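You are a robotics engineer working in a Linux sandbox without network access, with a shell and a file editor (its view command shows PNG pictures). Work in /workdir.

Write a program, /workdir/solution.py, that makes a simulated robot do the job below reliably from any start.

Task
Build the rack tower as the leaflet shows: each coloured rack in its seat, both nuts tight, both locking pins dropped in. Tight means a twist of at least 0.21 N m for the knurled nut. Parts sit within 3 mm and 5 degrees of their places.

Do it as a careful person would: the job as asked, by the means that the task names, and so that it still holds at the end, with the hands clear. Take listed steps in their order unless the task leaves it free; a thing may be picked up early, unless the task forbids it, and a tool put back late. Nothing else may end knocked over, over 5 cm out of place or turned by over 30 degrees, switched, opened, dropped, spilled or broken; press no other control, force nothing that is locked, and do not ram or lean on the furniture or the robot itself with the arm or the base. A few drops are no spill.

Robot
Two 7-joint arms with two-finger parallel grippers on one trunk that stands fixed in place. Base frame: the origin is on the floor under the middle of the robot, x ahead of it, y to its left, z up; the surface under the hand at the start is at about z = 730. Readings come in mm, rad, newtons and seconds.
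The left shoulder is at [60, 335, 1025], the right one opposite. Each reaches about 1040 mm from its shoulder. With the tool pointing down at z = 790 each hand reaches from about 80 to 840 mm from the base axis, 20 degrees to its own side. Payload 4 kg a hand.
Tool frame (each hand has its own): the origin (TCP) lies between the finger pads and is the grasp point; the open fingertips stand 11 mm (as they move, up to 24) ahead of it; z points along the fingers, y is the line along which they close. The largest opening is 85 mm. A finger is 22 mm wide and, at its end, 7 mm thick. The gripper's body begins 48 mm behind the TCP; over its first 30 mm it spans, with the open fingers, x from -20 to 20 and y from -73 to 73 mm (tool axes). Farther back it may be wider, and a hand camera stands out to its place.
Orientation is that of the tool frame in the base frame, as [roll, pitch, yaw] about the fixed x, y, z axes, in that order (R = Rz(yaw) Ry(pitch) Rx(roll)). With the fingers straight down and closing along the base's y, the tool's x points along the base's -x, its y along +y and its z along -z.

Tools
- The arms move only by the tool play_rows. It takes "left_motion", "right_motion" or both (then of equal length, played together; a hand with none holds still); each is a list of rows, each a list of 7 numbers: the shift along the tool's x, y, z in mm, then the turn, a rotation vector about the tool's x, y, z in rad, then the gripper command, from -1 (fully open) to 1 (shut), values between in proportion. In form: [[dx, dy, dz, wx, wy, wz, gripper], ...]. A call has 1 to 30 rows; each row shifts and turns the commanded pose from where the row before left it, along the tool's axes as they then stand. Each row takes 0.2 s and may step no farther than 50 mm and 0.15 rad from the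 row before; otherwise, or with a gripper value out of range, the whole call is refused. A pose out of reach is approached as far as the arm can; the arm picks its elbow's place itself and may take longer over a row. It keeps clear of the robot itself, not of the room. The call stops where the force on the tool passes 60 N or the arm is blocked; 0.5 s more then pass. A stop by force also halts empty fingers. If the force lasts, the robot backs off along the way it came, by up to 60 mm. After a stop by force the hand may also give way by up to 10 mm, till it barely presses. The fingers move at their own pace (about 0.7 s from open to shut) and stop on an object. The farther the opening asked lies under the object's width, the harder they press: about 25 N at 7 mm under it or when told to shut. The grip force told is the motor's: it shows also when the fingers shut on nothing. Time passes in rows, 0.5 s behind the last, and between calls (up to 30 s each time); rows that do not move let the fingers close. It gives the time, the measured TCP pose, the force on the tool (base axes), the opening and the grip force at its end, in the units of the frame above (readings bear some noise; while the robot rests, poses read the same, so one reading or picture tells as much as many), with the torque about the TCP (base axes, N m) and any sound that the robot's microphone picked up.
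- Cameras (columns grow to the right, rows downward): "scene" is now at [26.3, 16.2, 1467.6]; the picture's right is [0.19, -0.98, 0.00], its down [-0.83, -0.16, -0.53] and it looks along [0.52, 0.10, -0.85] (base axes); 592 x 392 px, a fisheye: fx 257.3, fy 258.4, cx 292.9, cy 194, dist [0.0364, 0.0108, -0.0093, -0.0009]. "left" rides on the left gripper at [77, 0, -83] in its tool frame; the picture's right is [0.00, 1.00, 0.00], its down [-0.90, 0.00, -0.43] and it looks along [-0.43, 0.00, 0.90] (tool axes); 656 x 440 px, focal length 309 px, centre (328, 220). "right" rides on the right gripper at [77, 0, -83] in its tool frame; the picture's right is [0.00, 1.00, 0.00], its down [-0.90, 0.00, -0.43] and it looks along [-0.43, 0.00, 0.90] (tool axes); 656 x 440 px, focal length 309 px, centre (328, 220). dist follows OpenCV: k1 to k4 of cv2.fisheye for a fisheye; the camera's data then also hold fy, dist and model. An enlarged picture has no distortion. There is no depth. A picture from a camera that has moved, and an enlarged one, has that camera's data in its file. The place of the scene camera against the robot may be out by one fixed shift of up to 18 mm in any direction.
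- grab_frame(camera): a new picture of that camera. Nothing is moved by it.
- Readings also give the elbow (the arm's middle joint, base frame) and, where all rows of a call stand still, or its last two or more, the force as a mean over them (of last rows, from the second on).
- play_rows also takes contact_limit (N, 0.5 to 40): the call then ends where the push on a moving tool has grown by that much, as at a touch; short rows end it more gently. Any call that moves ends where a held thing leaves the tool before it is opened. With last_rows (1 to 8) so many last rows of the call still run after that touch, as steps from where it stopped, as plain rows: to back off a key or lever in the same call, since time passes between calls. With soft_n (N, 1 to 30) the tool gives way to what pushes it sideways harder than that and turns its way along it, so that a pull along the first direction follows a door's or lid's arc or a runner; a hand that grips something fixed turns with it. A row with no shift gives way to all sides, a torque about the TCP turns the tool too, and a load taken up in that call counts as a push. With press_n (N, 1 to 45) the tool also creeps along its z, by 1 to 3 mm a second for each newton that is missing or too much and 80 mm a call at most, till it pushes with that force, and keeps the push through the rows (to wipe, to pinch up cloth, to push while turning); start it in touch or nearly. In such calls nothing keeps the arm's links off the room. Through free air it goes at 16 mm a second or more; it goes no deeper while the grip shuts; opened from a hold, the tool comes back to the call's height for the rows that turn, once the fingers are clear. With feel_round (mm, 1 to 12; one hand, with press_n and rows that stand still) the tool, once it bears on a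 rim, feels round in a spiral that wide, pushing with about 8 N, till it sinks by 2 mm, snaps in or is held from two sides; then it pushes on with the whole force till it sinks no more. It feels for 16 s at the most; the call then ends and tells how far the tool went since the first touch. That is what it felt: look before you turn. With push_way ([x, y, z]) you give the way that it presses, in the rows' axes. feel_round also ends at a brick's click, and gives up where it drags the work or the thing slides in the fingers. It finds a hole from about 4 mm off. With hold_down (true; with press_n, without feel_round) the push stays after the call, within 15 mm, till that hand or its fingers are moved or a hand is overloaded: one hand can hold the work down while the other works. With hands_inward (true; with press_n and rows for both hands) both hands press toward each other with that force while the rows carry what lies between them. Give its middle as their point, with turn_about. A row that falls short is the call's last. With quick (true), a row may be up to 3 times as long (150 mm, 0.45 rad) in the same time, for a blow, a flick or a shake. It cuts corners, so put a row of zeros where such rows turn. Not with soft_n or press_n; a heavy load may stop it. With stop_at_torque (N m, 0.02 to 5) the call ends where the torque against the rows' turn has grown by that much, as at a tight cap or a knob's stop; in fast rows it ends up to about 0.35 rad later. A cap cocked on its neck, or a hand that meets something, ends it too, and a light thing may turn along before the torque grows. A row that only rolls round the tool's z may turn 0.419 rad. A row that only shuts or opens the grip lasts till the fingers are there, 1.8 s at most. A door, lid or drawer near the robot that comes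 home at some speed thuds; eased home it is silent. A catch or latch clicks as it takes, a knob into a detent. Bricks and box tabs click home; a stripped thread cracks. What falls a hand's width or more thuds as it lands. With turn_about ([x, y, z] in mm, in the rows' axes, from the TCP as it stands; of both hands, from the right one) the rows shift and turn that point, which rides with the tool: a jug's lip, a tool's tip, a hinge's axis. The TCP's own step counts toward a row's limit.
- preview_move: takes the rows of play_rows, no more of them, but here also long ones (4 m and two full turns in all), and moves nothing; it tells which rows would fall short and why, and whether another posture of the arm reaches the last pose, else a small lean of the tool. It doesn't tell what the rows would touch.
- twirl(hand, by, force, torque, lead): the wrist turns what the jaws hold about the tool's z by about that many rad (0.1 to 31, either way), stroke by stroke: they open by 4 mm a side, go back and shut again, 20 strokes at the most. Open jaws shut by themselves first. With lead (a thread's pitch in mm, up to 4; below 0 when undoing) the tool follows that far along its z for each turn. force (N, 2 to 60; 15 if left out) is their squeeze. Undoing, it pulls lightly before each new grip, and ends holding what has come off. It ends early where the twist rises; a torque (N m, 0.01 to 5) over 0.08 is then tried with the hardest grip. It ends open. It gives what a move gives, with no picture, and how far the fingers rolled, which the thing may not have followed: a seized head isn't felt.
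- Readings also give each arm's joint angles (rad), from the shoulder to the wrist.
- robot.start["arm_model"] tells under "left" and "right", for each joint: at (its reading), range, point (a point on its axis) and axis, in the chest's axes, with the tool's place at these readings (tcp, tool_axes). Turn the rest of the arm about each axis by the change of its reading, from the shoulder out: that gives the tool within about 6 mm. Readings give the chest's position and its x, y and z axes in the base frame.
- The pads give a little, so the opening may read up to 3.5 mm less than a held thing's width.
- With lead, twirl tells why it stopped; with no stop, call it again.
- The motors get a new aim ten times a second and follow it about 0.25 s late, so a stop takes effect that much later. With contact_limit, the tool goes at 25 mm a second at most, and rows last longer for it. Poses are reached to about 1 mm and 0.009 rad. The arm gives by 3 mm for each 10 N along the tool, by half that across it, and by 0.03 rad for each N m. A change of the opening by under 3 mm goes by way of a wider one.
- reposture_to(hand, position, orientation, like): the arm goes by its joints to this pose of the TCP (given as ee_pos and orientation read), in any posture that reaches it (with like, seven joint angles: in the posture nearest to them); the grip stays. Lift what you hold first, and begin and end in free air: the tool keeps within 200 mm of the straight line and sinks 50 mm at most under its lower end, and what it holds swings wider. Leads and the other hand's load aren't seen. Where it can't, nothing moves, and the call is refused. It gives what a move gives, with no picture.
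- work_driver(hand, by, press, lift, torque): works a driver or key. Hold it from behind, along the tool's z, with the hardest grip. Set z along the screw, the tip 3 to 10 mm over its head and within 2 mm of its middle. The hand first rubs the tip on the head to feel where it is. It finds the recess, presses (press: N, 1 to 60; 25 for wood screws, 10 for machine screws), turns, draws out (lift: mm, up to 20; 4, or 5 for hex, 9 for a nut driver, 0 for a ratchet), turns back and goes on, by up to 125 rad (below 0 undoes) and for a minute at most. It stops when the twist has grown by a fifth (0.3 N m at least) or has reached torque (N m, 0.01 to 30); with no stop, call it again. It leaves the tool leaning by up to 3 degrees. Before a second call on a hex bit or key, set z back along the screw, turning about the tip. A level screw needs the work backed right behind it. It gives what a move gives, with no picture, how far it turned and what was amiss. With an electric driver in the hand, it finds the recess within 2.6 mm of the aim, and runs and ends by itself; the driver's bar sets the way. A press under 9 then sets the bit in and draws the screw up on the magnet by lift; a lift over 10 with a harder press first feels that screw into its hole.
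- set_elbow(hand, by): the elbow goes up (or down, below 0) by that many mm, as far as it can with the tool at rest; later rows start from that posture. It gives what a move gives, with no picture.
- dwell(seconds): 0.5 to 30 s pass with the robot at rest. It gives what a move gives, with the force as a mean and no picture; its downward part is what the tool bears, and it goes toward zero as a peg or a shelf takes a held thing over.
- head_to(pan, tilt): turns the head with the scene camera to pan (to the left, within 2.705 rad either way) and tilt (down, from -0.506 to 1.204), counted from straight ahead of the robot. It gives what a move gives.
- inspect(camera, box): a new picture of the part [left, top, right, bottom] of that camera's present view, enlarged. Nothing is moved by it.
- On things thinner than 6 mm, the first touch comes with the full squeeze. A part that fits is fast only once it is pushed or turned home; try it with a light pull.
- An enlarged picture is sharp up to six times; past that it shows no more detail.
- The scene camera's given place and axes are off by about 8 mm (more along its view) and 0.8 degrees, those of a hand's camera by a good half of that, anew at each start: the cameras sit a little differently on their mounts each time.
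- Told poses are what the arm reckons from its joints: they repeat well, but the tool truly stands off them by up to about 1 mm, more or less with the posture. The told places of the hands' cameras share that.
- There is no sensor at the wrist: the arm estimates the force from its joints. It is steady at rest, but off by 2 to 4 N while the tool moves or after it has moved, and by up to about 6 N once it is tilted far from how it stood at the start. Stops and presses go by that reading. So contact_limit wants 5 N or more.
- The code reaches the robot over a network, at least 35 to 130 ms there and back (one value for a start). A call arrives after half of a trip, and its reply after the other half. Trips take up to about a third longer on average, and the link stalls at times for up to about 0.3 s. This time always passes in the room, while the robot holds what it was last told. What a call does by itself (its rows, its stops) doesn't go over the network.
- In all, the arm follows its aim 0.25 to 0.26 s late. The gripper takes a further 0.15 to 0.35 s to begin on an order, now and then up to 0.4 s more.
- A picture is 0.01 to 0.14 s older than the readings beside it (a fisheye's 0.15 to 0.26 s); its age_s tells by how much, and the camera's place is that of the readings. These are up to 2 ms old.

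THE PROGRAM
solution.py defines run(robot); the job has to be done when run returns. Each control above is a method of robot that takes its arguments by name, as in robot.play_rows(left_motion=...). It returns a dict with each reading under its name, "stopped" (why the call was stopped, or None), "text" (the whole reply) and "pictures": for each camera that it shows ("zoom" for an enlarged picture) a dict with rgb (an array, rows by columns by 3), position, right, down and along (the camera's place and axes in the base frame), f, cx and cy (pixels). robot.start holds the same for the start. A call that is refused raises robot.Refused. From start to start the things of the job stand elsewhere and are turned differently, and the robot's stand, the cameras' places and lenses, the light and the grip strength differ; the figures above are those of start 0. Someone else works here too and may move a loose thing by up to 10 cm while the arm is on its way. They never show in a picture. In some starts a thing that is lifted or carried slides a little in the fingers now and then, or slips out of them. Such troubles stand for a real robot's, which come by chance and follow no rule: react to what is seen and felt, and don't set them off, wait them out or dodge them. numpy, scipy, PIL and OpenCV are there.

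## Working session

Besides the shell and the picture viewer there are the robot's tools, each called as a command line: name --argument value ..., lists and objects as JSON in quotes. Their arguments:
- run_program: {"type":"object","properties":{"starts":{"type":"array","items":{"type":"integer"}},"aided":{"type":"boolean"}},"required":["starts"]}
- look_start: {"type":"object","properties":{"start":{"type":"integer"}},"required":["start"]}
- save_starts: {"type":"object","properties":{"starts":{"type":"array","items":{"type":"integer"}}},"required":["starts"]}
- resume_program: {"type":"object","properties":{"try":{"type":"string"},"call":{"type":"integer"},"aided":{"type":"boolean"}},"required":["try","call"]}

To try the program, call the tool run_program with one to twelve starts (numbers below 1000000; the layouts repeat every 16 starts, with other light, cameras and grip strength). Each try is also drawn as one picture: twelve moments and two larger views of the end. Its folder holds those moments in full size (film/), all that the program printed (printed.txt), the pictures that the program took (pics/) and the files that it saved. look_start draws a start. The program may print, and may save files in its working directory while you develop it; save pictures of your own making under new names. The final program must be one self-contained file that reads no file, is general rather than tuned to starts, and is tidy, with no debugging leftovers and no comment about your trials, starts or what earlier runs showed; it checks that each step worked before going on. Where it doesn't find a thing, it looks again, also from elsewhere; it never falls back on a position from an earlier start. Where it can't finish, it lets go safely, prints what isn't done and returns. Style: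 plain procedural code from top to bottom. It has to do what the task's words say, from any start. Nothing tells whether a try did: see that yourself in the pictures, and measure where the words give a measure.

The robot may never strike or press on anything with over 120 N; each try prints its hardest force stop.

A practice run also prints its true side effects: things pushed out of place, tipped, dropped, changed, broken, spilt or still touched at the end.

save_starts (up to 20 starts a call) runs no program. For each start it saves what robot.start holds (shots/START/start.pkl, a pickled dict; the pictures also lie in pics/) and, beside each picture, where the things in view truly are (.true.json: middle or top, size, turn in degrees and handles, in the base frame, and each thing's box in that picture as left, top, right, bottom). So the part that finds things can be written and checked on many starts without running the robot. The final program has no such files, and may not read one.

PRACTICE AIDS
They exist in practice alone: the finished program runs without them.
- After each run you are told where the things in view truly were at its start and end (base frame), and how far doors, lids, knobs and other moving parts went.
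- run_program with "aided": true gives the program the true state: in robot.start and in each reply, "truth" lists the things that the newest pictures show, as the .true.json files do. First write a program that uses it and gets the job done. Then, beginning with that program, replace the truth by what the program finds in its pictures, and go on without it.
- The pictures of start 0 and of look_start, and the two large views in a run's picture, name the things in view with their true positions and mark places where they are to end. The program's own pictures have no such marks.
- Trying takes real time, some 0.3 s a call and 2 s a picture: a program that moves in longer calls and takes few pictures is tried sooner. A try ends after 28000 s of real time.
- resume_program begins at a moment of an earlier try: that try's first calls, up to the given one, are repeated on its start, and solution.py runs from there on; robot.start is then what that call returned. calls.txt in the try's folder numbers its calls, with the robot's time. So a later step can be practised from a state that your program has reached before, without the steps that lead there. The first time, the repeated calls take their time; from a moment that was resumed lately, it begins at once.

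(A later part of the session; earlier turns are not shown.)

run_program --starts '[0]' --aided true

```text
start 0: the program ran to its end; ended at 8 s after 10 calls; force stops 0; side effects: none; picture: runs/002_start0/film.png
truly, at the start (base frame, mm): blue half rack middle [728.0, -249.0, 756.0], turned -172.0 degrees; tower spacer middle [580.0, -94.0, 759.0], turned -138.0 degrees; red half rack middle [345.0, -109.0, 758.0], turned 65.0 degrees; tower spacer middle [389.0, 65.0, 759.0], turned 82.0 degrees; tower shelf middle [431.0, 370.0, 763.0], turned -90.0 degrees; yellow half rack middle [672.0, -137.0, 760.0], turned -167.0 degrees; tower spacer middle [315.0, 43.0, 751.0], turned -97.0 degrees; green half rack middle [468.0, -242.0, 760.0], turned 59.0 degrees; tower spacer middle [329.0, 304.0, 751.0], turned -10.0 degrees; tower shelf middle [536.0, 370.0, 763.0], turned -90.0 degrees; white half rack middle [602.0, -236.0, 760.0], turned -113.0 degrees; tower spacer middle [450.0, 50.0, 759.0], turned -32.0 degrees; pink half rack middle [540.0, -423.0, 752.0], turned -10.0 degrees; tower spacer middle [624.0, 237.0, 759.0], turned -40.0 degrees; tower top plate middle [676.0, 442.0, 766.0], turned 108.0 degrees; locking pin middle [594.0, -326.0, 831.0], turned -90.0 degrees
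truly, at the end (base frame, mm): blue half rack middle [728.0, -249.0, 756.0], turned -172.0 degrees; tower spacer middle [580.0, -94.0, 759.0], turned -138.0 degrees; red half rack middle [345.0, -109.0, 758.0], turned 65.0 degrees; tower spacer middle [389.0, 65.0, 759.0], turned 82.0 degrees; tower shelf middle [431.0, 370.0, 763.0], turned -90.0 degrees; yellow half rack middle [672.0, -137.0, 760.0], turned -167.0 degrees; tower spacer middle [315.0, 43.0, 751.0], turned -97.0 degrees; green half rack middle [468.0, -242.0, 760.0], turned 59.0 degrees; tower spacer middle [329.0, 304.0, 751.0], turned -10.0 degrees; tower shelf middle [536.0, 370.0, 763.0], turned -90.0 degrees; white half rack middle [602.0, -236.0, 760.0], turned -113.0 degrees; tower spacer middle [450.0, 50.0, 759.0], turned -32.0 degrees; pink half rack middle [540.0, -423.0, 752.0], turned -10.0 degrees; tower spacer middle [624.0, 237.0, 759.0], turned -40.0 degrees; tower top plate middle [676.0, 442.0, 766.0], turned 108.0 degrees; locking pin middle [594.0, -326.0, 831.0], turned -90.0 degrees
"green half rack", "centre": [468.0, -242.0, 760.0], "size": [82.0, 53.0, 44.0], "yaw": 59.0, "tilt": 0, "foot_top_z": [738.0, 782.0]}, {"name": "tower spacer", "centre": [329.0, 304.0, 751.0], "size": [20.0, 19.0, 42.0], "yaw": -10.0, "tilt": 0, "foot_top_z": [730.0, 772.0]}, {"name": "tower shelf", "centre": [536.0, 370.0, 763.0], "size": [250.0, 77.0, 35.0], "yaw": -90.0, "tilt": 0, "foot_top_z": [746.0, 781.0]}, {"name": "white half rack", "centre": [602.0, -236.0, 760.0], "size": [82.0, 53.0, 44.0], "yaw": -113.0, "tilt": 0, "foot_top_z": [738.0, 782.0]}, {"name": "tower spacer", "centre": [450.0, 50.0, 759.0], "size": [20.0, 19.0, 42.0], "yaw": -32.0, "tilt": 0, "foot_top_z": [738.0, 780.0]},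 {"name": "pink half rack", "centre": [540.0, -423.0, 752.0], "size": [82.0, 53.0, 44.0], "yaw": -10.0, "tilt": 0, "foot_top_z": [730.0, 774.0]}, {"name": "tower spacer", "centre": [624.0, 237.0, 759.0], "size": [20.0, 19.0, 42.0], "yaw": -40.0, "tilt": 0, "foot_top_z": [738.0, 780.0]}, {"name": "tower top plate", "centre": [676.0, 442.0, 766.0], "size": [250.0, 77.0, 40.0], "yaw": 108.0, "tilt": 3, "foot_top_z": [738.0, 794.0]}, {"name": "locking pin", "centre": [594.0, -326.0, 831.0], "size": [16.0, 16.0, 178.0], "yaw": -90.0, "tilt": 1, "foot_top_z": [742.0, 920.0]}]
2.88 times; it has an f, cx and cy of its own
zoom (440, 656, 3) {'position': array([ 510.8,   89.3, 1111.3]), 'right': array([-7.e-04,  1.e+00, -7.e-04]), 'down': array([0.5432, 0.001 , 0.8396]), 'along': array([ 8.397e-01,  3.000e-04, -5.432e-01]), 'f': 887.9, 'cx': 656.0, 'cy': 633.0, 'age_s': 0.044}
2.88 times; it has an f, cx and cy of its own
zoom (440, 656, 3) {'position': array([ 510.9,   89.4, 1111.2]), 'right': array([-8.e-04,  1.e+00, -8.e-04]), 'down': array([0.5433, 0.0011, 0.8396]), 'along': array([ 8.396e-01,  3.000e-04, -5.433e-01]), 'f': 887.9, 'cx': 0.0, 'cy': 633.0, 'age_s': 0.034}
2.88 times; it has an f, cx and cy of its own
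zoom (440, 656, 3) {'position': array([ 510.9,   89.5, 1111.1]), 'right': array([-8.e-04,  1.e+00, -8.e-04]), 'down': array([0.5435, 0.0011, 0.8395]), 'along': array([ 8.395e-01,  3.000e-04, -5.435e-01]), 'f': 887.9, 'cx': 656.0, 'cy': 291.9, 'age_s': 0.025}
2.88 times; it has an f, cx and cy of its own
zoom (440, 656, 3) {'position': array([ 510.9,   89.5, 1111. ]), 'right': array([-8.e-04,  1.e+00, -7.e-04]), 'down': array([0.5435, 0.0011, 0.8394]), 'along': array([ 8.394e-01,  4.000e-04, -5.435e-01]), 'f': 887.9, 'cx': 0.0, 'cy': 291.9, 'age_s': 0.038}
```

```bash
cd /workdir; ls -R runs/002_start0; cat runs/002_start0/calls.txt; head -c 3500 runs/002_start0/printed.txt; ls
```

```text
runs/002_start0:
calls.txt
film
film.png
l0_left.png
l1_zoom.png
l2_zoom.png
l3_zoom.png
l4_zoom.png
pics
printed.txt
s0_scene.png
s1_zoom.png
solution.py

runs/002_start0/film:
00_0s.png
01_0s.png
02_3s.png
03_3s.png
04_3s.png
05_3s.png
06_8s.png
07_8s.png
08_8s.png
09_8s.png
10_8s.png
11_8s.png

runs/002_start0/pics:
000_left.json
000_left.png
000_right.json
000_right.png
000_scene.json
000_scene.png
002_scene.json
002_scene.png
003_zoom.json
003_zoom.png
006_left.json
006_left.png
007_zoom.json
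007_zoom.png
008_zoom.json
008_zoom.png
010_zoom.json
010_zoom.png
011_zoom.json
011_zoom.png
1 2.4 s play_rows
2 2.6 s grab_frame
3 2.8 s inspect
4 4.6 s play_rows
5 7.0 s play_rows
6 7.1 s grab_frame
7 7.4 s inspect
8 7.7 s inspect
9 8.0 s inspect
10 8.2 s inspect
time: 2.4
left_ee_pos: [380.0, 330.7, 1099.4]
left_orientation: [3.141, 0.002, -3.142]
left_wrist_force: [0.6, -1.0, -1.3]
left_moment: [0.12, -0.17, 0.14]
left_gripper_width: 85.3
left_grasp_force: 0.1
left_joint angles: [-1.054, 0.096, -1.133, 1.646, 0.087, 1.456, 3.056]
left_elbow: [68.9, 364.0, 1444.0]
right_ee_pos: [411.5, -203.9, 1078.3]
right_orientation: [-3.141, 0.001, 3.142]
right_wrist_force: [-0.8, 0.1, 0.6]
right_moment: [-0.02, -0.14, 0.02]
right_gripper_width: 85.3
right_grasp_force: 0.1
right_joint angles: [-0.487, 0.312, -1.11, 1.564, 0.281, 1.44, 2.501]
right_elbow: [165.2, -395.8, 1426.9]
left joints allow a turn about the tool's z of: [1.047, -6.109]
chest position: [-0.0, -0.2, 1024.7]
chest axes: [[1.0, 0.0, 0.0], [0.0, 1.0, 0.0], [0.0, 0.0, 1.0]]
head pan, tilt: [0.195, 1.012]
['stopped', 'text', 'time', 'left_ee_pos', 'left_orientation', 'left_wrist_force', 'left_moment', 'left_gripper_width', 'left_grasp_force', 'left_joint angles', 'left_elbow', 'right_ee_pos', 'right_orientation', 'right_wrist_force', 'right_moment', 'right_gripper_width', 'right_grasp_force', 'right_joint angles', 'right_elbow', "left joints allow a turn about the tool's z of", 'chest position', 'chest axes', 'head pan, tilt', 'truth', 'pictures'] []
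taken
scene (392, 592, 3) {'position': array([  26.3,   16.2, 1467.6]), 'right': array([ 0.1936, -0.9811,  0.    ]), 'down': array([-0.8324, -0.1643, -0.5293]), 'along': array([ 0.5193,  0.1025, -0.8484]), 'f': 257.3, 'cx': 292.9, 'cy': 194.0, 'fy': 258.4, 'dist': array([ 0.0364,  0.0108, -0.0093, -0.0009]), 'model': 'fisheye', 'age_s': 0.173}
3.37 times; it has an f, cx and cy of its own
zoom (592, 592, 3) {'position': array([  26.3,   16.2, 1467.6]), 'right': array([ 0.1936, -0.9811,  0.    ]), 'down': array([-0.8324, -0.1643, -0.5293]), 'along': array([ 0.5193,  0.1025, -0.8484]), 'f': 867.4, 'cx': 203.9, 'cy': 686.7, 'age_s': 0.17}
[{"name": "blue half rack", "centre": [728.0, -249.0, 756.0], "size": [82.0, 53.0, 44.0], "yaw": -172.0, "tilt": 6, "foot_top_z": [730.0, 783.0]}, {"name": "tower spacer", "centre": [580.0, -94.0, 759.0], "size": [20.0, 19.0, 42.0], "yaw": -138.0, "tilt": 0, "foot_top_z": [738.0, 780.0]}, {"name": "red half rack", "centre": [345.0, -109.0, 758.0], "size": [82.0, 53.0, 44.0], "yaw": 65.0, "tilt": 9, "foot_top_z": [730.0, 786.0]}, {"name": "tower spacer", "centre": [389.0, 65.0, 759.0], "size": [20.0, 19.0, 42.0], "yaw": 82.0, "tilt": 0, "foot_top_z": [738.0, 780.0]}, {"name": "tower shelf", "centre": [431.0, 370.0, 763.0], "size": [250.0, 77.0, 35.0], "yaw": -90.0, "tilt": 0, "foot_top_z": [746.0, 781.0]}, {"name": "yellow half rack", "centre": [672.0, -137.0, 760.0], "size": [82.0, 53.0, 44.0], "yaw": -167.0, "tilt": 0, "foot_top_z": [738.0, 782.0]}, {"name": "tower spacer", "centre": [315.0, 43.0, 751.0], "size": [20.0, 19.0, 42.0], "yaw": -97.0, "tilt": 0, "foot_top_z": [730.0, 772.0]}, {"name": "green half rack", "centre": [468.0, -242.0, 760.0], "size": [82.0, 53.0, 44.0], "yaw": 59.0, "tilt": 0, "foot_top_z": [738.0, 782.0]}, {"name":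 "tower spacer", "centre": [329.0, 304.0, 751.0], "size": [20.0, 19.0, 42.0], "yaw": -10.0, "tilt": 0, "foot_top_z": [730.0, 772.0]}, {"name": "tower shelf", "centre": [536.0, 370.0, 763.0], "size": [250.0, 77.0, 35.0], "yaw": -90.0, "tilt": 0, "foot_top_z": [746.0, 781.0]}, {"name": "white half rack", "centre": [602.0, -236.0, 760.0], "size": [82.0, 53.0, 44.0], "yaw": -113.0, "tilt": 0, "foot_top_z": [738.0, 782.0]}, {"name": "tdev
pics
runs
shots
solution.py
start0
view
```

View /workdir/runs/002_start0/film.png

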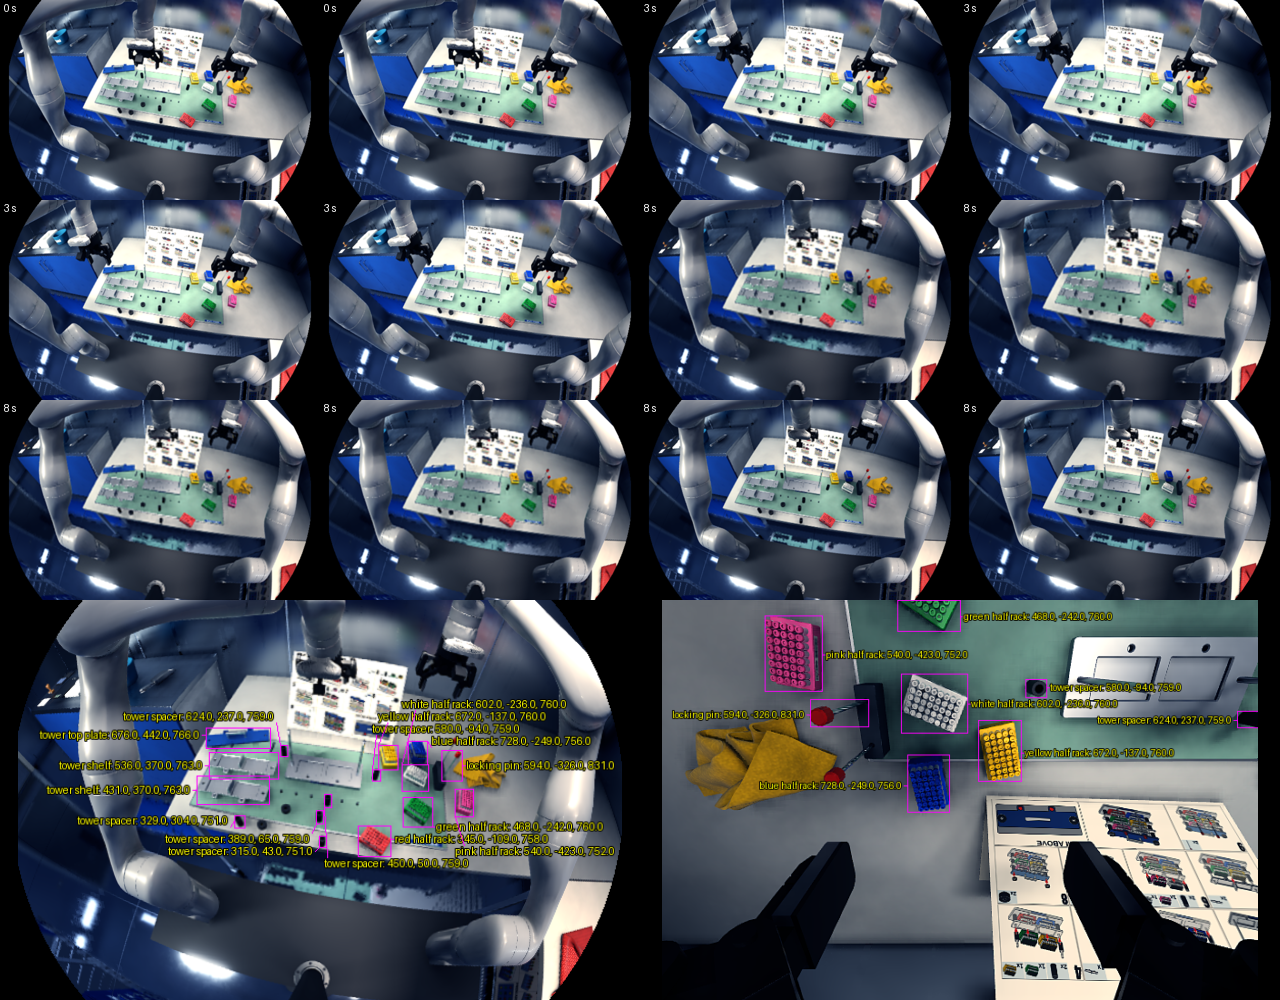

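```bash
cd /workdir; python3 -c "
from PIL import Image
d='runs/002_start0/'
M=Image.new('RGB',(1312,880+592))
for i in range(4): M.paste(Image.open(d+f'l{i+1}_zoom.png'),((i%2)*656,(i//2)*440))
M.paste(Image.open(d+'l0_left.png'),(0,880)); M.paste(Image.open(d+'s1_zoom.png').rotate(180),(656,880))
M.rotate(180).save('view/a.png')"
```

```text
(no output)
```

View /workdir/view/a.png

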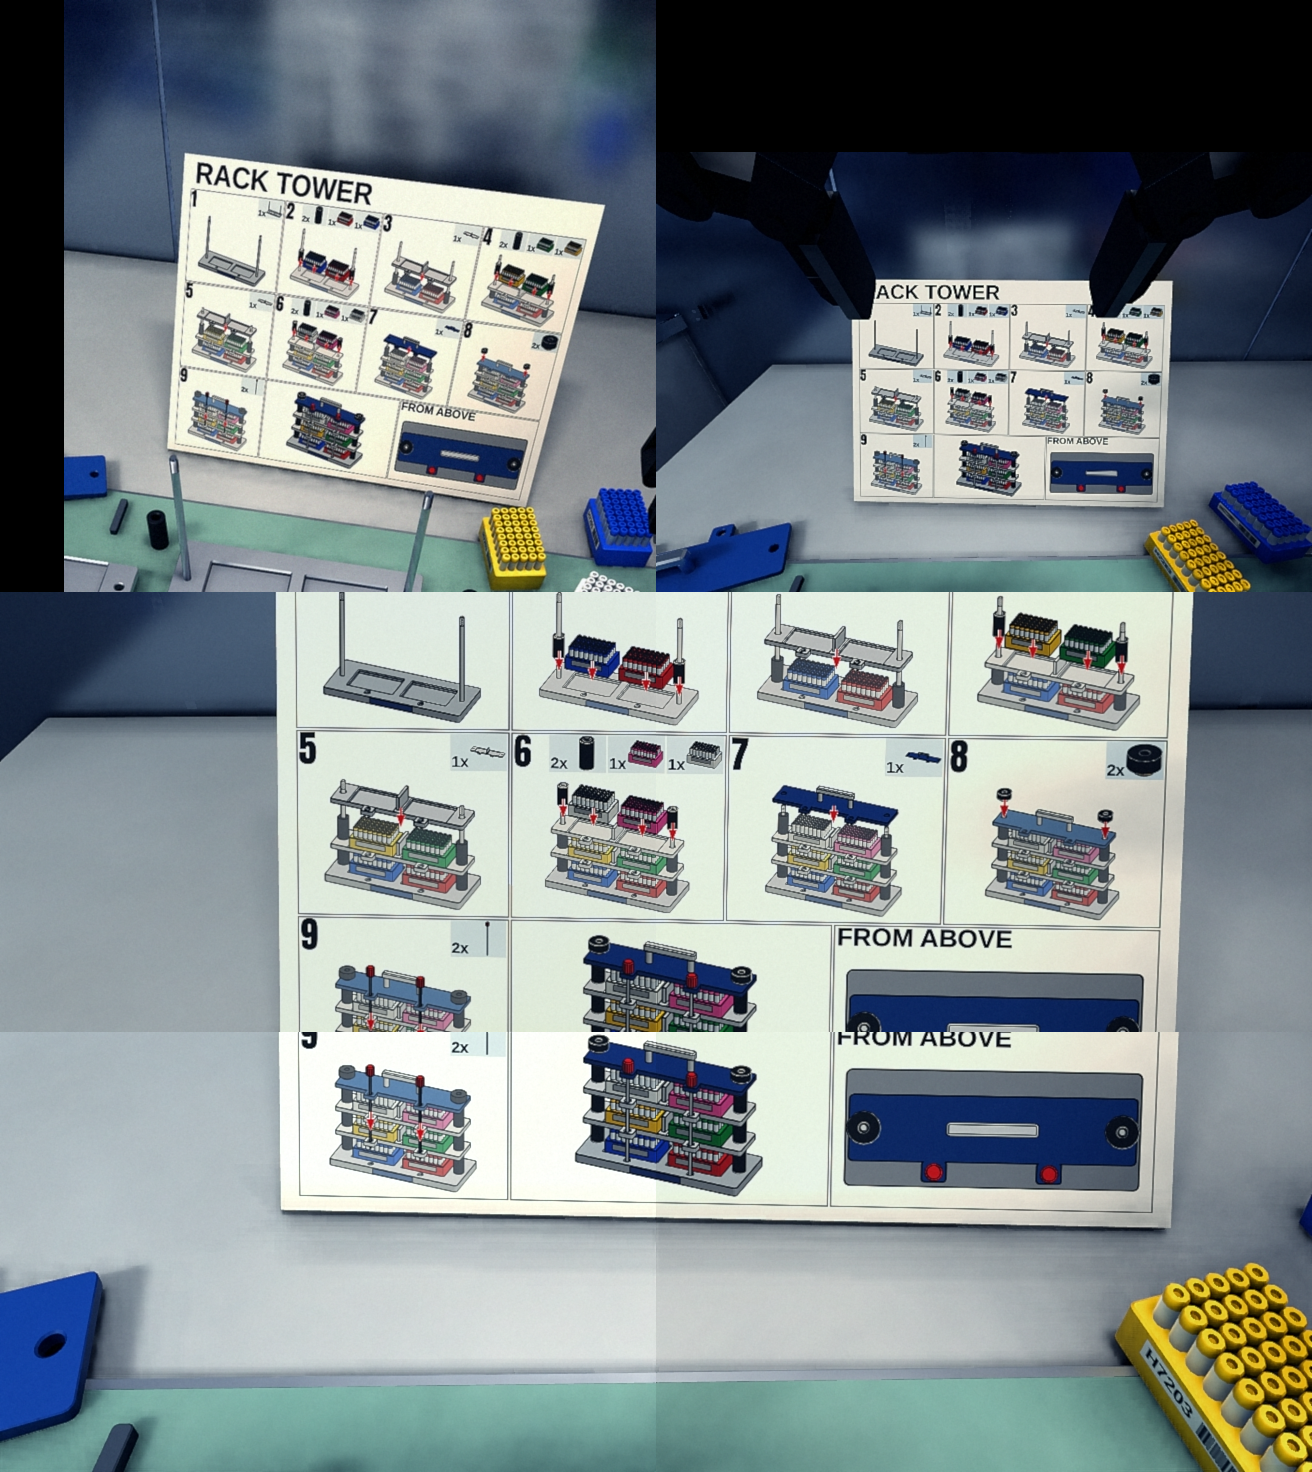

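```bash
cd /workdir; cat > dev/lib0.py <<'EOF'
import numpy as np, pickle, json, time
from scipy.spatial.transform import Rotation as Rot
from PIL import Image
D=np.diag([-1.,1,-1])
CAMP=np.array([77.,0,-83]); CAMA=np.array([-0.431,0,0.902]); CAMD=np.array([-0.902,0,-0.431])
st={}
def Rz(a): return Rot.from_euler('z',a,degrees=True).as_matrix()
def Ry(a): return Rot.from_euler('y',a,degrees=True).as_matrix()
def Rx(a): return Rot.from_euler('x',a,degrees=True).as_matrix()
def pose(hand):
    r=st['r']
    return np.array(r[hand+'_ee_pos'],float), Rot.from_euler('xyz', r[hand+'_orientation']).as_matrix()
def rows_to(p0,R0,p1,R1,grip,step=45,turn=0.14):
    rv = Rot.from_matrix(R0.T@R1).as_rotvec()
    n = int(max(1,np.ceil(np.linalg.norm(p1-p0)/step),np.ceil(np.linalg.norm(rv)/turn)))
    rows=[];R=R0
    for i in range(n):
        rows.append(list(R.T@((p1-p0)/n))+list(rv/n)+[grip])
        R=R@Rot.from_rotvec(rv/n).as_matrix()
    return [[float(v) for v in r] for r in rows]
def go(hand,p,R,grip=-1,step=45,**kw):
    p0,R0=pose(hand)
    rows=rows_to(p0,R0,np.array(p,float),R,grip,step)
    for i in range(0,len(rows),30):
        st['r']=st['robot'].play_rows(**{hand+'_motion':rows[i:i+30]},**kw)
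        if st['r']['stopped']: print('STOP',st['r']['stopped']); break
    p1,R1=pose(hand)
    print(hand,'go',np.round(p,1),'err',np.round(p1-p,1),np.round(Rot.from_matrix(R.T@R1).as_rotvec(),3),'F',st['r'][hand+'_wrist_force'],'w',st['r'][hand+'_gripper_width'],'t',st['r']['time'])
def shot(cam,name,box=None):
    robot=st['robot']
    r=robot.inspect(camera=cam,box=[int(v) for v in box]) if box is not None else robot.grab_frame(camera=cam)
    for k,p in r['pictures'].items():
        p=dict(p); p['reading']={a:b for a,b in st['r'].items() if a not in('pictures','text')}
        Image.fromarray(p['rgb']).save(f'{name}.png')
        p.pop('rgb')
        pickle.dump(p,open(f'{name}.pkl','wb'))
    return r
def view_pose(target,R,dist):
    return np.array(target,float)-R@(CAMP+dist*CAMA)
def zbox(z,c=(328,220)):
    return [c[0]-328/z,c[1]-220/z,c[0]+328/z,c[1]+220/z]
EOF
cat dev/lib0.py - > solution.py <<'EOF'
def run(robot):
    st['r']=robot.start; st['robot']=robot
    pin=[t for t in robot.start['truth'] if t['name']=='locking pin'][0]['centre']
    ox,oy=pin[0]-594,pin[1]+326
    go('right',[400,-350,1100],D)
    R=Ry(-30)@D
    go('left',[600+ox,95+oy,1090],R)
    shot('left','leaf',zbox(2,(328,195)))
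    shot('scene','scene')
EOF
```

```text
(no output)
```

run_program --starts '[1,2,3,4,9,12,14,21]' --aided true

```text
start 1: the program ran to its end; ended at 3 s after 4 calls; force stops 0; side effects: none; picture: runs/003_start1/film.png
truly, at the start (base frame, mm): blue half rack middle [730.0, -275.0, 752.0], turned -61.0 degrees; tower spacer middle [422.0, 366.0, 759.0], turned -21.0 degrees; red half rack middle [459.0, -131.0, 760.0], turned -153.0 degrees; tower spacer middle [380.0, 466.0, 759.0], turned -5.0 degrees; tower shelf middle [300.0, 412.0, 754.0], turned 87.0 degrees; yellow half rack middle [585.0, -120.0, 760.0], turned -90.0 degrees; tower spacer middle [264.0, 211.0, 751.0], turned -3.0 degrees; green half rack middle [440.0, -266.0, 760.0], turned -114.0 degrees; tower spacer middle [636.0, -30.0, 759.0], turned -139.0 degrees; tower shelf middle [486.0, 370.0, 763.0], turned -90.0 degrees; white half rack middle [585.0, -235.0, 760.0], turned -90.0 degrees; tower spacer middle [352.0, 155.0, 759.0], turned 158.0 degrees; pink half rack middle [325.0, -228.0, 760.0], turned -92.0 degrees; tower spacer middle [638.0, -297.0, 759.0], turned -9.0 degrees; tower top plate middle [591.0, 370.0, 766.0], turned -90.0 degrees; locking pin middle [544.0, -326.0, 831.0], turned -90.0 degrees
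truly, at the end (base frame, mm): blue half rack middle [730.0, -275.0, 752.0], turned -61.0 degrees; tower spacer middle [422.0, 366.0, 759.0], turned -21.0 degrees; red half rack middle [459.0, -131.0, 760.0], turned -153.0 degrees; tower spacer middle [380.0, 466.0, 759.0], turned -5.0 degrees; tower shelf middle [300.0, 412.0, 754.0], turned 87.0 degrees; yellow half rack middle [585.0, -120.0, 760.0], turned -90.0 degrees; tower spacer middle [264.0, 211.0, 751.0], turned -3.0 degrees; green half rack middle [440.0, -266.0, 760.0], turned -114.0 degrees; tower spacer middle [636.0, -30.0, 759.0], turned -139.0 degrees; tower shelf middle [486.0, 370.0, 763.0], turned -90.0 degrees; white half rack middle [585.0, -235.0, 760.0], turned -90.0 degrees; tower spacer middle [352.0, 155.0, 759.0], turned 158.0 degrees; pink half rack middle [325.0, -228.0, 760.0], turned -92.0 degrees; tower spacer middle [638.0, -297.0, 759.0], turned -9.0 degrees; tower top plate middle [591.0, 370.0, 766.0], turned -90.0 degrees; locking pin middle [544.0, -326.0, 831.0], turned -90.0 degrees
right go [ 400 -350 1100] err [ 0.   0.2 -0.1] [-0.002 -0.001 -0.002] F [-0.7, 1.0, -0.5] w 85.2 t 1.8
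left go [ 550.   95. 1090.] err [-0.5 -0.4 -0.7] [-0.006  0.009 -0.005] F [-0.4, 0.7, -1.7] w 85.2 t 3.1

start 2: the program ran to its end; ended at 4 s after 4 calls; force stops 0; side effects: none; picture: runs/003_start2/film.png
truly, at the start (base frame, mm): blue half rack middle [378.0, -110.0, 760.0], turned 11.0 degrees; tower spacer middle [449.0, 368.0, 759.0], turned -123.0 degrees; red half rack middle [744.0, -107.0, 752.0], turned -177.0 degrees; tower spacer middle [284.0, 515.0, 751.0], turned -130.0 degrees; tower shelf middle [381.0, 470.0, 763.0], turned -90.0 degrees; yellow half rack middle [585.0, -20.0, 760.0], turned -90.0 degrees; tower spacer middle [285.0, 236.0, 751.0], turned -176.0 degrees; green half rack middle [375.0, -231.0, 760.0], turned 26.0 degrees; tower spacer middle [337.0, 288.0, 759.0], turned 18.0 degrees; tower shelf middle [488.0, 527.0, 762.0], turned -96.0 degrees; white half rack middle [585.0, -135.0, 760.0], turned -90.0 degrees; tower spacer middle [407.0, 232.0, 759.0], turned 155.0 degrees; pink half rack middle [359.0, 55.0, 760.0], turned 79.0 degrees; tower spacer middle [285.0, 87.0, 751.0], turned -6.0 degrees; tower top plate middle [643.0, 548.0, 761.0], turned -92.0 degrees; locking pin middle [544.0, -226.0, 831.0], turned -90.0 degrees
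truly, at the end (base frame, mm): blue half rack middle [378.0, -110.0, 760.0], turned 11.0 degrees; tower spacer middle [449.0, 368.0, 759.0], turned -123.0 degrees; red half rack middle [744.0, -107.0, 752.0], turned -177.0 degrees; tower spacer middle [284.0, 515.0, 751.0], turned -130.0 degrees; tower shelf middle [381.0, 470.0, 763.0], turned -90.0 degrees; yellow half rack middle [585.0, -20.0, 760.0], turned -90.0 degrees; tower spacer middle [285.0, 236.0, 751.0], turned -176.0 degrees; green half rack middle [375.0, -231.0, 760.0], turned 26.0 degrees; tower spacer middle [337.0, 288.0, 759.0], turned 18.0 degrees; tower shelf middle [488.0, 527.0, 762.0], turned -96.0 degrees; white half rack middle [585.0, -135.0, 760.0], turned -90.0 degrees; tower spacer middle [407.0, 232.0, 759.0], turned 155.0 degrees; pink half rack middle [359.0, 55.0, 760.0], turned 79.0 degrees; tower spacer middle [285.0, 87.0, 751.0], turned -6.0 degrees; tower top plate middle [643.0, 548.0, 761.0], turned -92.0 degrees; locking pin middle [544.0, -226.0, 831.0], turned -90.0 degrees
right go [ 400 -350 1100] err [ 0.5  0.5 -0.2] [-0.    -0.002  0.   ] F [1.0, -1.2, -2.0] w 85.1 t 2.5
left go [ 550.  195. 1090.] err [-0.4  0.4  0.8] [-0.005 -0.001  0.001] F [-0.5, -0.2, -1.8] w 85.1 t 4.1

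start 3: the program ran to its end; ended at 3 s after 4 calls; force stops 0; side effects: none; picture: runs/003_start3/film.png
truly, at the start (base frame, mm): blue half rack middle [324.0, -34.0, 760.0], turned -123.0 degrees; tower spacer middle [511.0, -31.0, 759.0], turned -8.0 degrees; red half rack middle [508.0, -387.0, 752.0], turned -80.0 degrees; tower spacer middle [312.0, 128.0, 759.0], turned -173.0 degrees; tower shelf middle [381.0, 420.0, 763.0], turned -90.0 degrees; yellow half rack middle [748.0, -188.0, 752.0], turned 11.0 degrees; tower spacer middle [269.0, 355.0, 751.0], turned 134.0 degrees; green half rack middle [298.0, -171.0, 758.0], turned -57.0 degrees; tower spacer middle [677.0, 36.0, 740.0], turned 87.0 degrees; tower shelf middle [486.0, 420.0, 763.0], turned -90.0 degrees; white half rack middle [533.0, -127.0, 760.0], turned -17.0 degrees; tower spacer middle [352.0, 236.0, 759.0], turned -26.0 degrees; pink half rack middle [405.0, -128.0, 760.0], turned 171.0 degrees; tower spacer middle [619.0, -39.0, 759.0], turned 64.0 degrees; tower top plate middle [643.0, 488.0, 762.0], turned -80.0 degrees; locking pin middle [544.0, -276.0, 831.0], turned -90.0 degrees
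truly, at the end (base frame, mm): blue half rack middle [324.0, -34.0, 760.0], turned -123.0 degrees; tower spacer middle [511.0, -31.0, 759.0], turned -8.0 degrees; red half rack middle [508.0, -387.0, 752.0], turned -80.0 degrees; tower spacer middle [312.0, 128.0, 759.0], turned -173.0 degrees; tower shelf middle [381.0, 420.0, 763.0], turned -90.0 degrees; yellow half rack middle [748.0, -188.0, 752.0], turned 11.0 degrees; tower spacer middle [269.0, 355.0, 751.0], turned 134.0 degrees; green half rack middle [298.0, -171.0, 758.0], turned -57.0 degrees; tower spacer middle [677.0, 36.0, 740.0], turned 87.0 degrees; tower shelf middle [486.0, 420.0, 763.0], turned -90.0 degrees; white half rack middle [533.0, -127.0, 760.0], turned -17.0 degrees; tower spacer middle [352.0, 236.0, 759.0], turned -26.0 degrees; pink half rack middle [405.0, -128.0, 760.0], turned 171.0 degrees; tower spacer middle [619.0, -39.0, 759.0], turned 64.0 degrees; tower top plate middle [643.0, 488.0, 762.0], turned -80.0 degrees; locking pin middle [544.0, -276.0, 831.0], turned -90.0 degrees
right go [ 400 -350 1100] err [-0.4 -0.4 -0.1] [-0.001 -0.     0.002] F [-0.3, 0.3, -1.1] w 85.2 t 1.5
left go [ 550.  145. 1090.] err [-0.4  0.2  0.2] [0.001 0.002 0.   ] F [3.2, 0.6, 0.4] w 85.2 t 3.0

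start 4: the program ran to its end; ended at 3 s after 4 calls; force stops 0; side effects: none; picture: runs/003_start4/film.png
truly, at the start (base frame, mm): blue half rack middle [367.0, -332.0, 760.0], turned -29.0 degrees; tower spacer middle [369.0, 114.0, 759.0], turned 17.0 degrees; red half rack middle [301.0, -200.0, 759.0], turned -50.0 degrees; tower spacer middle [607.0, 248.0, 759.0], turned -161.0 degrees; tower shelf middle [322.0, 377.0, 757.0], turned -106.0 degrees; yellow half rack middle [618.0, -125.0, 760.0], turned -90.0 degrees; tower spacer middle [281.0, 71.0, 740.0], turned 97.0 degrees; green half rack middle [466.0, -229.0, 760.0], turned -141.0 degrees; tower spacer middle [314.0, -36.0, 759.0], turned -76.0 degrees; tower shelf middle [486.0, 370.0, 763.0], turned -90.0 degrees; white half rack middle [481.0, -113.0, 760.0], turned 83.0 degrees; tower spacer middle [389.0, 40.0, 759.0], turned -84.0 degrees; pink half rack middle [395.0, -120.0, 760.0], turned -90.0 degrees; tower spacer middle [556.0, -405.0, 751.0], turned 120.0 degrees; tower top plate middle [669.0, 432.0, 756.0], turned -135.0 degrees; locking pin middle [544.0, -326.0, 831.0], turned -90.0 degrees
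truly, at the end (base frame, mm): blue half rack middle [367.0, -332.0, 760.0], turned -29.0 degrees; tower spacer middle [369.0, 114.0, 759.0], turned 17.0 degrees; red half rack middle [301.0, -200.0, 759.0], turned -50.0 degrees; tower spacer middle [607.0, 248.0, 759.0], turned -161.0 degrees; tower shelf middle [322.0, 377.0, 757.0], turned -106.0 degrees; yellow half rack middle [618.0, -125.0, 760.0], turned -90.0 degrees; tower spacer middle [281.0, 71.0, 740.0], turned 97.0 degrees; green half rack middle [466.0, -229.0, 760.0], turned -141.0 degrees; tower spacer middle [314.0, -36.0, 759.0], turned -76.0 degrees; tower shelf middle [486.0, 370.0, 763.0], turned -90.0 degrees; white half rack middle [481.0, -113.0, 760.0], turned 83.0 degrees; tower spacer middle [389.0, 40.0, 759.0], turned -84.0 degrees; pink half rack middle [395.0, -120.0, 760.0], turned -90.0 degrees; tower spacer middle [556.0, -405.0, 751.0], turned 120.0 degrees; tower top plate middle [669.0, 432.0, 756.0], turned -135.0 degrees; locking pin middle [544.0, -326.0, 831.0], turned -90.0 degrees
right go [ 400 -350 1100] err [-0.6  0.6 -0.3] [-0.002 -0.005 -0.002] F [0.8, -2.1, -0.8] w 85.1 t 1.2
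left go [ 550.   95. 1090.] err [-0.1 -1.4  0.1] [0.    0.007 0.001] F [-3.3, -1.2, 0.0] w 85.1 t 2.5

start 9: the program ran to its end; ended at 4 s after 4 calls; force stops 0; side effects: none; picture: runs/003_start9/film.png
truly, at the start (base frame, mm): blue half rack middle [677.0, -186.0, 760.0], turned -5.0 degrees; tower spacer middle [434.0, 118.0, 751.0], turned -94.0 degrees; red half rack middle [640.0, -70.0, 760.0], turned -90.0 degrees; tower spacer middle [809.0, 317.0, 751.0], turned 167.0 degrees; tower shelf middle [531.0, 420.0, 763.0], turned -90.0 degrees; yellow half rack middle [457.0, -15.0, 760.0], turned 175.0 degrees; tower spacer middle [728.0, -88.0, 759.0], turned -121.0 degrees; green half rack middle [573.0, -242.0, 760.0], turned 51.0 degrees; tower spacer middle [469.0, -141.0, 759.0], turned -44.0 degrees; tower shelf middle [636.0, 420.0, 763.0], turned -90.0 degrees; white half rack middle [826.0, -152.0, 756.0], turned -77.0 degrees; tower spacer middle [472.0, 256.0, 759.0], turned -52.0 degrees; pink half rack middle [530.0, 126.0, 760.0], turned 84.0 degrees; tower spacer middle [788.0, 112.0, 759.0], turned 82.0 degrees; tower top plate middle [832.0, 480.0, 761.0], turned 161.0 degrees; locking pin middle [694.0, -274.0, 831.0], turned -90.0 degrees
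truly, at the end (base frame, mm): blue half rack middle [677.0, -186.0, 760.0], turned -5.0 degrees; tower spacer middle [434.0, 118.0, 751.0], turned -94.0 degrees; red half rack middle [640.0, -70.0, 760.0], turned -90.0 degrees; tower spacer middle [809.0, 317.0, 751.0], turned 167.0 degrees; tower shelf middle [531.0, 420.0, 763.0], turned -90.0 degrees; yellow half rack middle [457.0, -15.0, 760.0], turned 175.0 degrees; tower spacer middle [728.0, -88.0, 759.0], turned -121.0 degrees; green half rack middle [573.0, -242.0, 760.0], turned 51.0 degrees; tower spacer middle [469.0, -141.0, 759.0], turned -44.0 degrees; tower shelf middle [636.0, 420.0, 763.0], turned -90.0 degrees; white half rack middle [826.0, -152.0, 756.0], turned -77.0 degrees; tower spacer middle [472.0, 256.0, 759.0], turned -52.0 degrees; pink half rack middle [530.0, 126.0, 760.0], turned 84.0 degrees; tower spacer middle [788.0, 112.0, 759.0], turned 82.0 degrees; tower top plate middle [832.0, 480.0, 761.0], turned 161.0 degrees; locking pin middle [694.0, -274.0, 831.0], turned -90.0 degrees
right go [ 400 -350 1100] err [0.  0.1 0.3] [-0.001 -0.002  0.001] F [-0.6, -0.5, -1.7] w 85.1 t 2.1
left go [ 700.  147. 1090.] err [ 0.1 -0.5  0. ] [-0.003  0.004  0.003] F [1.8, -0.1, 0.0] w 85.1 t 3.8

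start 12: the program ran to its end; ended at 3 s after 4 calls; force stops 0; side effects: none; picture: runs/003_start12/film.png
truly, at the start (base frame, mm): blue half rack middle [720.0, -351.0, 757.0], turned -49.0 degrees; tower spacer middle [361.0, -100.0, 759.0], turned -144.0 degrees; red half rack middle [352.0, -190.0, 759.0], turned -142.0 degrees; tower spacer middle [685.0, -52.0, 759.0], turned -117.0 degrees; tower shelf middle [431.0, 270.0, 763.0], turned -90.0 degrees; yellow half rack middle [622.0, -215.0, 760.0], turned 103.0 degrees; tower spacer middle [340.0, 16.0, 751.0], turned 21.0 degrees; green half rack middle [524.0, -344.0, 760.0], turned 109.0 degrees; tower spacer middle [325.0, -28.0, 740.0], turned 96.0 degrees; tower shelf middle [536.0, 270.0, 763.0], turned -90.0 degrees; white half rack middle [422.0, -434.0, 760.0], turned 33.0 degrees; tower spacer middle [328.0, 128.0, 751.0], turned 8.0 degrees; pink half rack middle [364.0, -295.0, 760.0], turned -94.0 degrees; tower spacer middle [482.0, 43.0, 759.0], turned 173.0 degrees; tower top plate middle [658.0, 306.0, 766.0], turned 95.0 degrees; locking pin middle [594.0, -426.0, 831.0], turned -90.0 degrees
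truly, at the end (base frame, mm): blue half rack middle [720.0, -351.0, 757.0], turned -49.0 degrees; tower spacer middle [361.0, -100.0, 759.0], turned -144.0 degrees; red half rack middle [352.0, -190.0, 759.0], turned -142.0 degrees; tower spacer middle [685.0, -52.0, 759.0], turned -117.0 degrees; tower shelf middle [431.0, 270.0, 763.0], turned -90.0 degrees; yellow half rack middle [622.0, -215.0, 760.0], turned 103.0 degrees; tower spacer middle [340.0, 16.0, 751.0], turned 21.0 degrees; green half rack middle [524.0, -344.0, 760.0], turned 109.0 degrees; tower spacer middle [325.0, -28.0, 740.0], turned 96.0 degrees; tower shelf middle [536.0, 270.0, 763.0], turned -90.0 degrees; white half rack middle [422.0, -434.0, 760.0], turned 33.0 degrees; tower spacer middle [328.0, 128.0, 751.0], turned 8.0 degrees; pink half rack middle [364.0, -295.0, 760.0], turned -94.0 degrees; tower spacer middle [482.0, 43.0, 759.0], turned 173.0 degrees; tower top plate middle [658.0, 306.0, 766.0], turned 95.0 degrees; locking pin middle [594.0, -426.0, 831.0], turned -90.0 degrees
right go [ 400 -350 1100] err [ 0.1 -0.3  0.5] [ 0.002 -0.007 -0.005] F [1.1, 1.8, -1.2] w 85.3 t 1.0
left go [ 600.   -5. 1090.] err [ 0.2 -1.2  0.1] [-0.001  0.004  0.001] F [-2.1, -0.2, 0.2] w 85.3 t 2.8

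start 14: the program ran to its end; ended at 5 s after 4 calls; force stops 0; side effects: none; picture: runs/003_start14/film.png
truly, at the start (base frame, mm): blue half rack middle [415.0, -8.0, 760.0], turned -97.0 degrees; tower spacer middle [732.0, 185.0, 759.0], turned 16.0 degrees; red half rack middle [590.0, -74.0, 760.0], turned 22.0 degrees; tower spacer middle [370.0, 327.0, 751.0], turned -156.0 degrees; tower shelf middle [462.0, 526.0, 763.0], turned 86.0 degrees; yellow half rack middle [789.0, -160.0, 755.0], turned 154.0 degrees; tower spacer middle [373.0, 260.0, 751.0], turned -103.0 degrees; green half rack middle [420.0, -200.0, 760.0], turned -107.0 degrees; tower spacer middle [702.0, 23.0, 759.0], turned -159.0 degrees; tower shelf middle [586.0, 470.0, 763.0], turned -90.0 degrees; white half rack middle [576.0, -193.0, 760.0], turned -53.0 degrees; tower spacer middle [779.0, -83.0, 740.0], turned -97.0 degrees; pink half rack middle [495.0, -20.0, 760.0], turned -90.0 degrees; tower spacer middle [421.0, 226.0, 759.0], turned -178.0 degrees; tower top plate middle [691.0, 470.0, 766.0], turned -90.0 degrees; locking pin middle [644.0, -226.0, 831.0], turned -90.0 degrees
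truly, at the end (base frame, mm): blue half rack middle [415.0, -8.0, 760.0], turned -97.0 degrees; tower spacer middle [732.0, 185.0, 759.0], turned 16.0 degrees; red half rack middle [590.0, -74.0, 760.0], turned 22.0 degrees; tower spacer middle [370.0, 327.0, 751.0], turned -156.0 degrees; tower shelf middle [462.0, 526.0, 763.0], turned 86.0 degrees; yellow half rack middle [789.0, -160.0, 755.0], turned 154.0 degrees; tower spacer middle [373.0, 260.0, 751.0], turned -103.0 degrees; green half rack middle [420.0, -200.0, 760.0], turned -107.0 degrees; tower spacer middle [702.0, 23.0, 759.0], turned -159.0 degrees; tower shelf middle [586.0, 470.0, 763.0], turned -90.0 degrees; white half rack middle [576.0, -193.0, 760.0], turned -53.0 degrees; tower spacer middle [779.0, -83.0, 740.0], turned -97.0 degrees; pink half rack middle [495.0, -20.0, 760.0], turned -90.0 degrees; tower spacer middle [421.0, 226.0, 759.0], turned -178.0 degrees; tower top plate middle [691.0, 470.0, 766.0], turned -90.0 degrees; locking pin middle [644.0, -226.0, 831.0], turned -90.0 degrees
right go [ 400 -350 1100] err [-0.2  0.  -0.3] [-0.002 -0.001 -0.003] F [1.1, -0.4, 0.7] w 85.1 t 2.6
left go [ 650.  195. 1090.] err [ 0.  -0.8  0.9] [-0.002  0.004 -0.003] F [0.1, -2.5, -3.6] w 85.1 t 4.3

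start 21: the program ran to its end; ended at 3 s after 4 calls; force stops 0; side effects: none; picture: runs/003_start21/film.png
truly, at the start (base frame, mm): blue half rack middle [768.0, -257.0, 757.0], turned 109.0 degrees; tower spacer middle [557.0, -116.0, 759.0], turned -116.0 degrees; red half rack middle [632.0, -271.0, 760.0], turned -179.0 degrees; tower spacer middle [761.0, 88.0, 751.0], turned -2.0 degrees; tower shelf middle [481.0, 370.0, 763.0], turned -90.0 degrees; yellow half rack middle [696.0, -145.0, 760.0], turned -126.0 degrees; tower spacer middle [700.0, -38.0, 759.0], turned -43.0 degrees; green half rack middle [388.0, -113.0, 757.0], turned 69.0 degrees; tower spacer middle [370.0, 191.0, 751.0], turned -151.0 degrees; tower shelf middle [586.0, 370.0, 763.0], turned -90.0 degrees; white half rack middle [490.0, -265.0, 760.0], turned -49.0 degrees; tower spacer middle [717.0, 44.0, 759.0], turned -106.0 degrees; pink half rack middle [495.0, -120.0, 760.0], turned -90.0 degrees; tower spacer middle [385.0, -34.0, 751.0], turned -31.0 degrees; tower top plate middle [691.0, 370.0, 766.0], turned -90.0 degrees; locking pin middle [644.0, -326.0, 831.0], turned -90.0 degrees
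truly, at the end (base frame, mm): blue half rack middle [768.0, -257.0, 757.0], turned 109.0 degrees; tower spacer middle [557.0, -116.0, 759.0], turned -116.0 degrees; red half rack middle [632.0, -271.0, 760.0], turned -179.0 degrees; tower spacer middle [761.0, 88.0, 751.0], turned -2.0 degrees; tower shelf middle [481.0, 370.0, 763.0], turned -90.0 degrees; yellow half rack middle [696.0, -145.0, 760.0], turned -126.0 degrees; tower spacer middle [700.0, -38.0, 759.0], turned -43.0 degrees; green half rack middle [388.0, -113.0, 757.0], turned 69.0 degrees; tower spacer middle [370.0, 191.0, 751.0], turned -151.0 degrees; tower shelf middle [586.0, 370.0, 763.0], turned -90.0 degrees; white half rack middle [490.0, -265.0, 760.0], turned -49.0 degrees; tower spacer middle [717.0, 44.0, 759.0], turned -106.0 degrees; pink half rack middle [495.0, -120.0, 760.0], turned -90.0 degrees; tower spacer middle [385.0, -34.0, 751.0], turned -31.0 degrees; tower top plate middle [691.0, 370.0, 766.0], turned -90.0 degrees; locking pin middle [644.0, -326.0, 831.0], turned -90.0 degrees
right go [ 400 -350 1100] err [-0.9 -0.4 -0.2] [-0.002 -0.004 -0.002] F [0.1, 1.2, 0.3] w 85.2 t 1.4
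left go [ 650.   95. 1090.] err [-0.6 -0.2  0.7] [-0.001  0.007 -0.003] F [-0.5, 1.8, -0.6] w 85.2 t 3.0
```

```bash
cd /workdir; cat > dev/mont.py <<'EOF'
import sys
from PIL import Image, ImageDraw
# usage: mont.py out cols scale rot files...
out,cols,scale,rot=sys.argv[1],int(sys.argv[2]),float(sys.argv[3]),int(sys.argv[4])
fs=sys.argv[5:]
ims=[Image.open(f).convert('RGB').rotate(rot,expand=True) for f in fs]
w=int(max(i.size[0] for i in ims)*scale);h=int(max(i.size[1] for i in ims)*scale)
M=Image.new('RGB',(w*cols,h*((len(ims)+cols-1)//cols)))
for k,(f,im) in enumerate(zip(fs,ims)):
    im=im.resize((int(im.size[0]*scale),int(im.size[1]*scale)),Image.LANCZOS)
    d=ImageDraw.Draw(im); s='/'.join(f.split('/')[-2:])[-30:]; d.rectangle([0,0,6*len(s)+4,11],fill=0); d.text((2,0),s,fill=(255,255,0))
    M.paste(im,((k%cols)*w,(k//cols)*h))
M.save(out)
EOF
python3 dev/mont.py view/a.png 3 0.9 180 runs/003_start*/leaf.png
```

```text
(no output)
```

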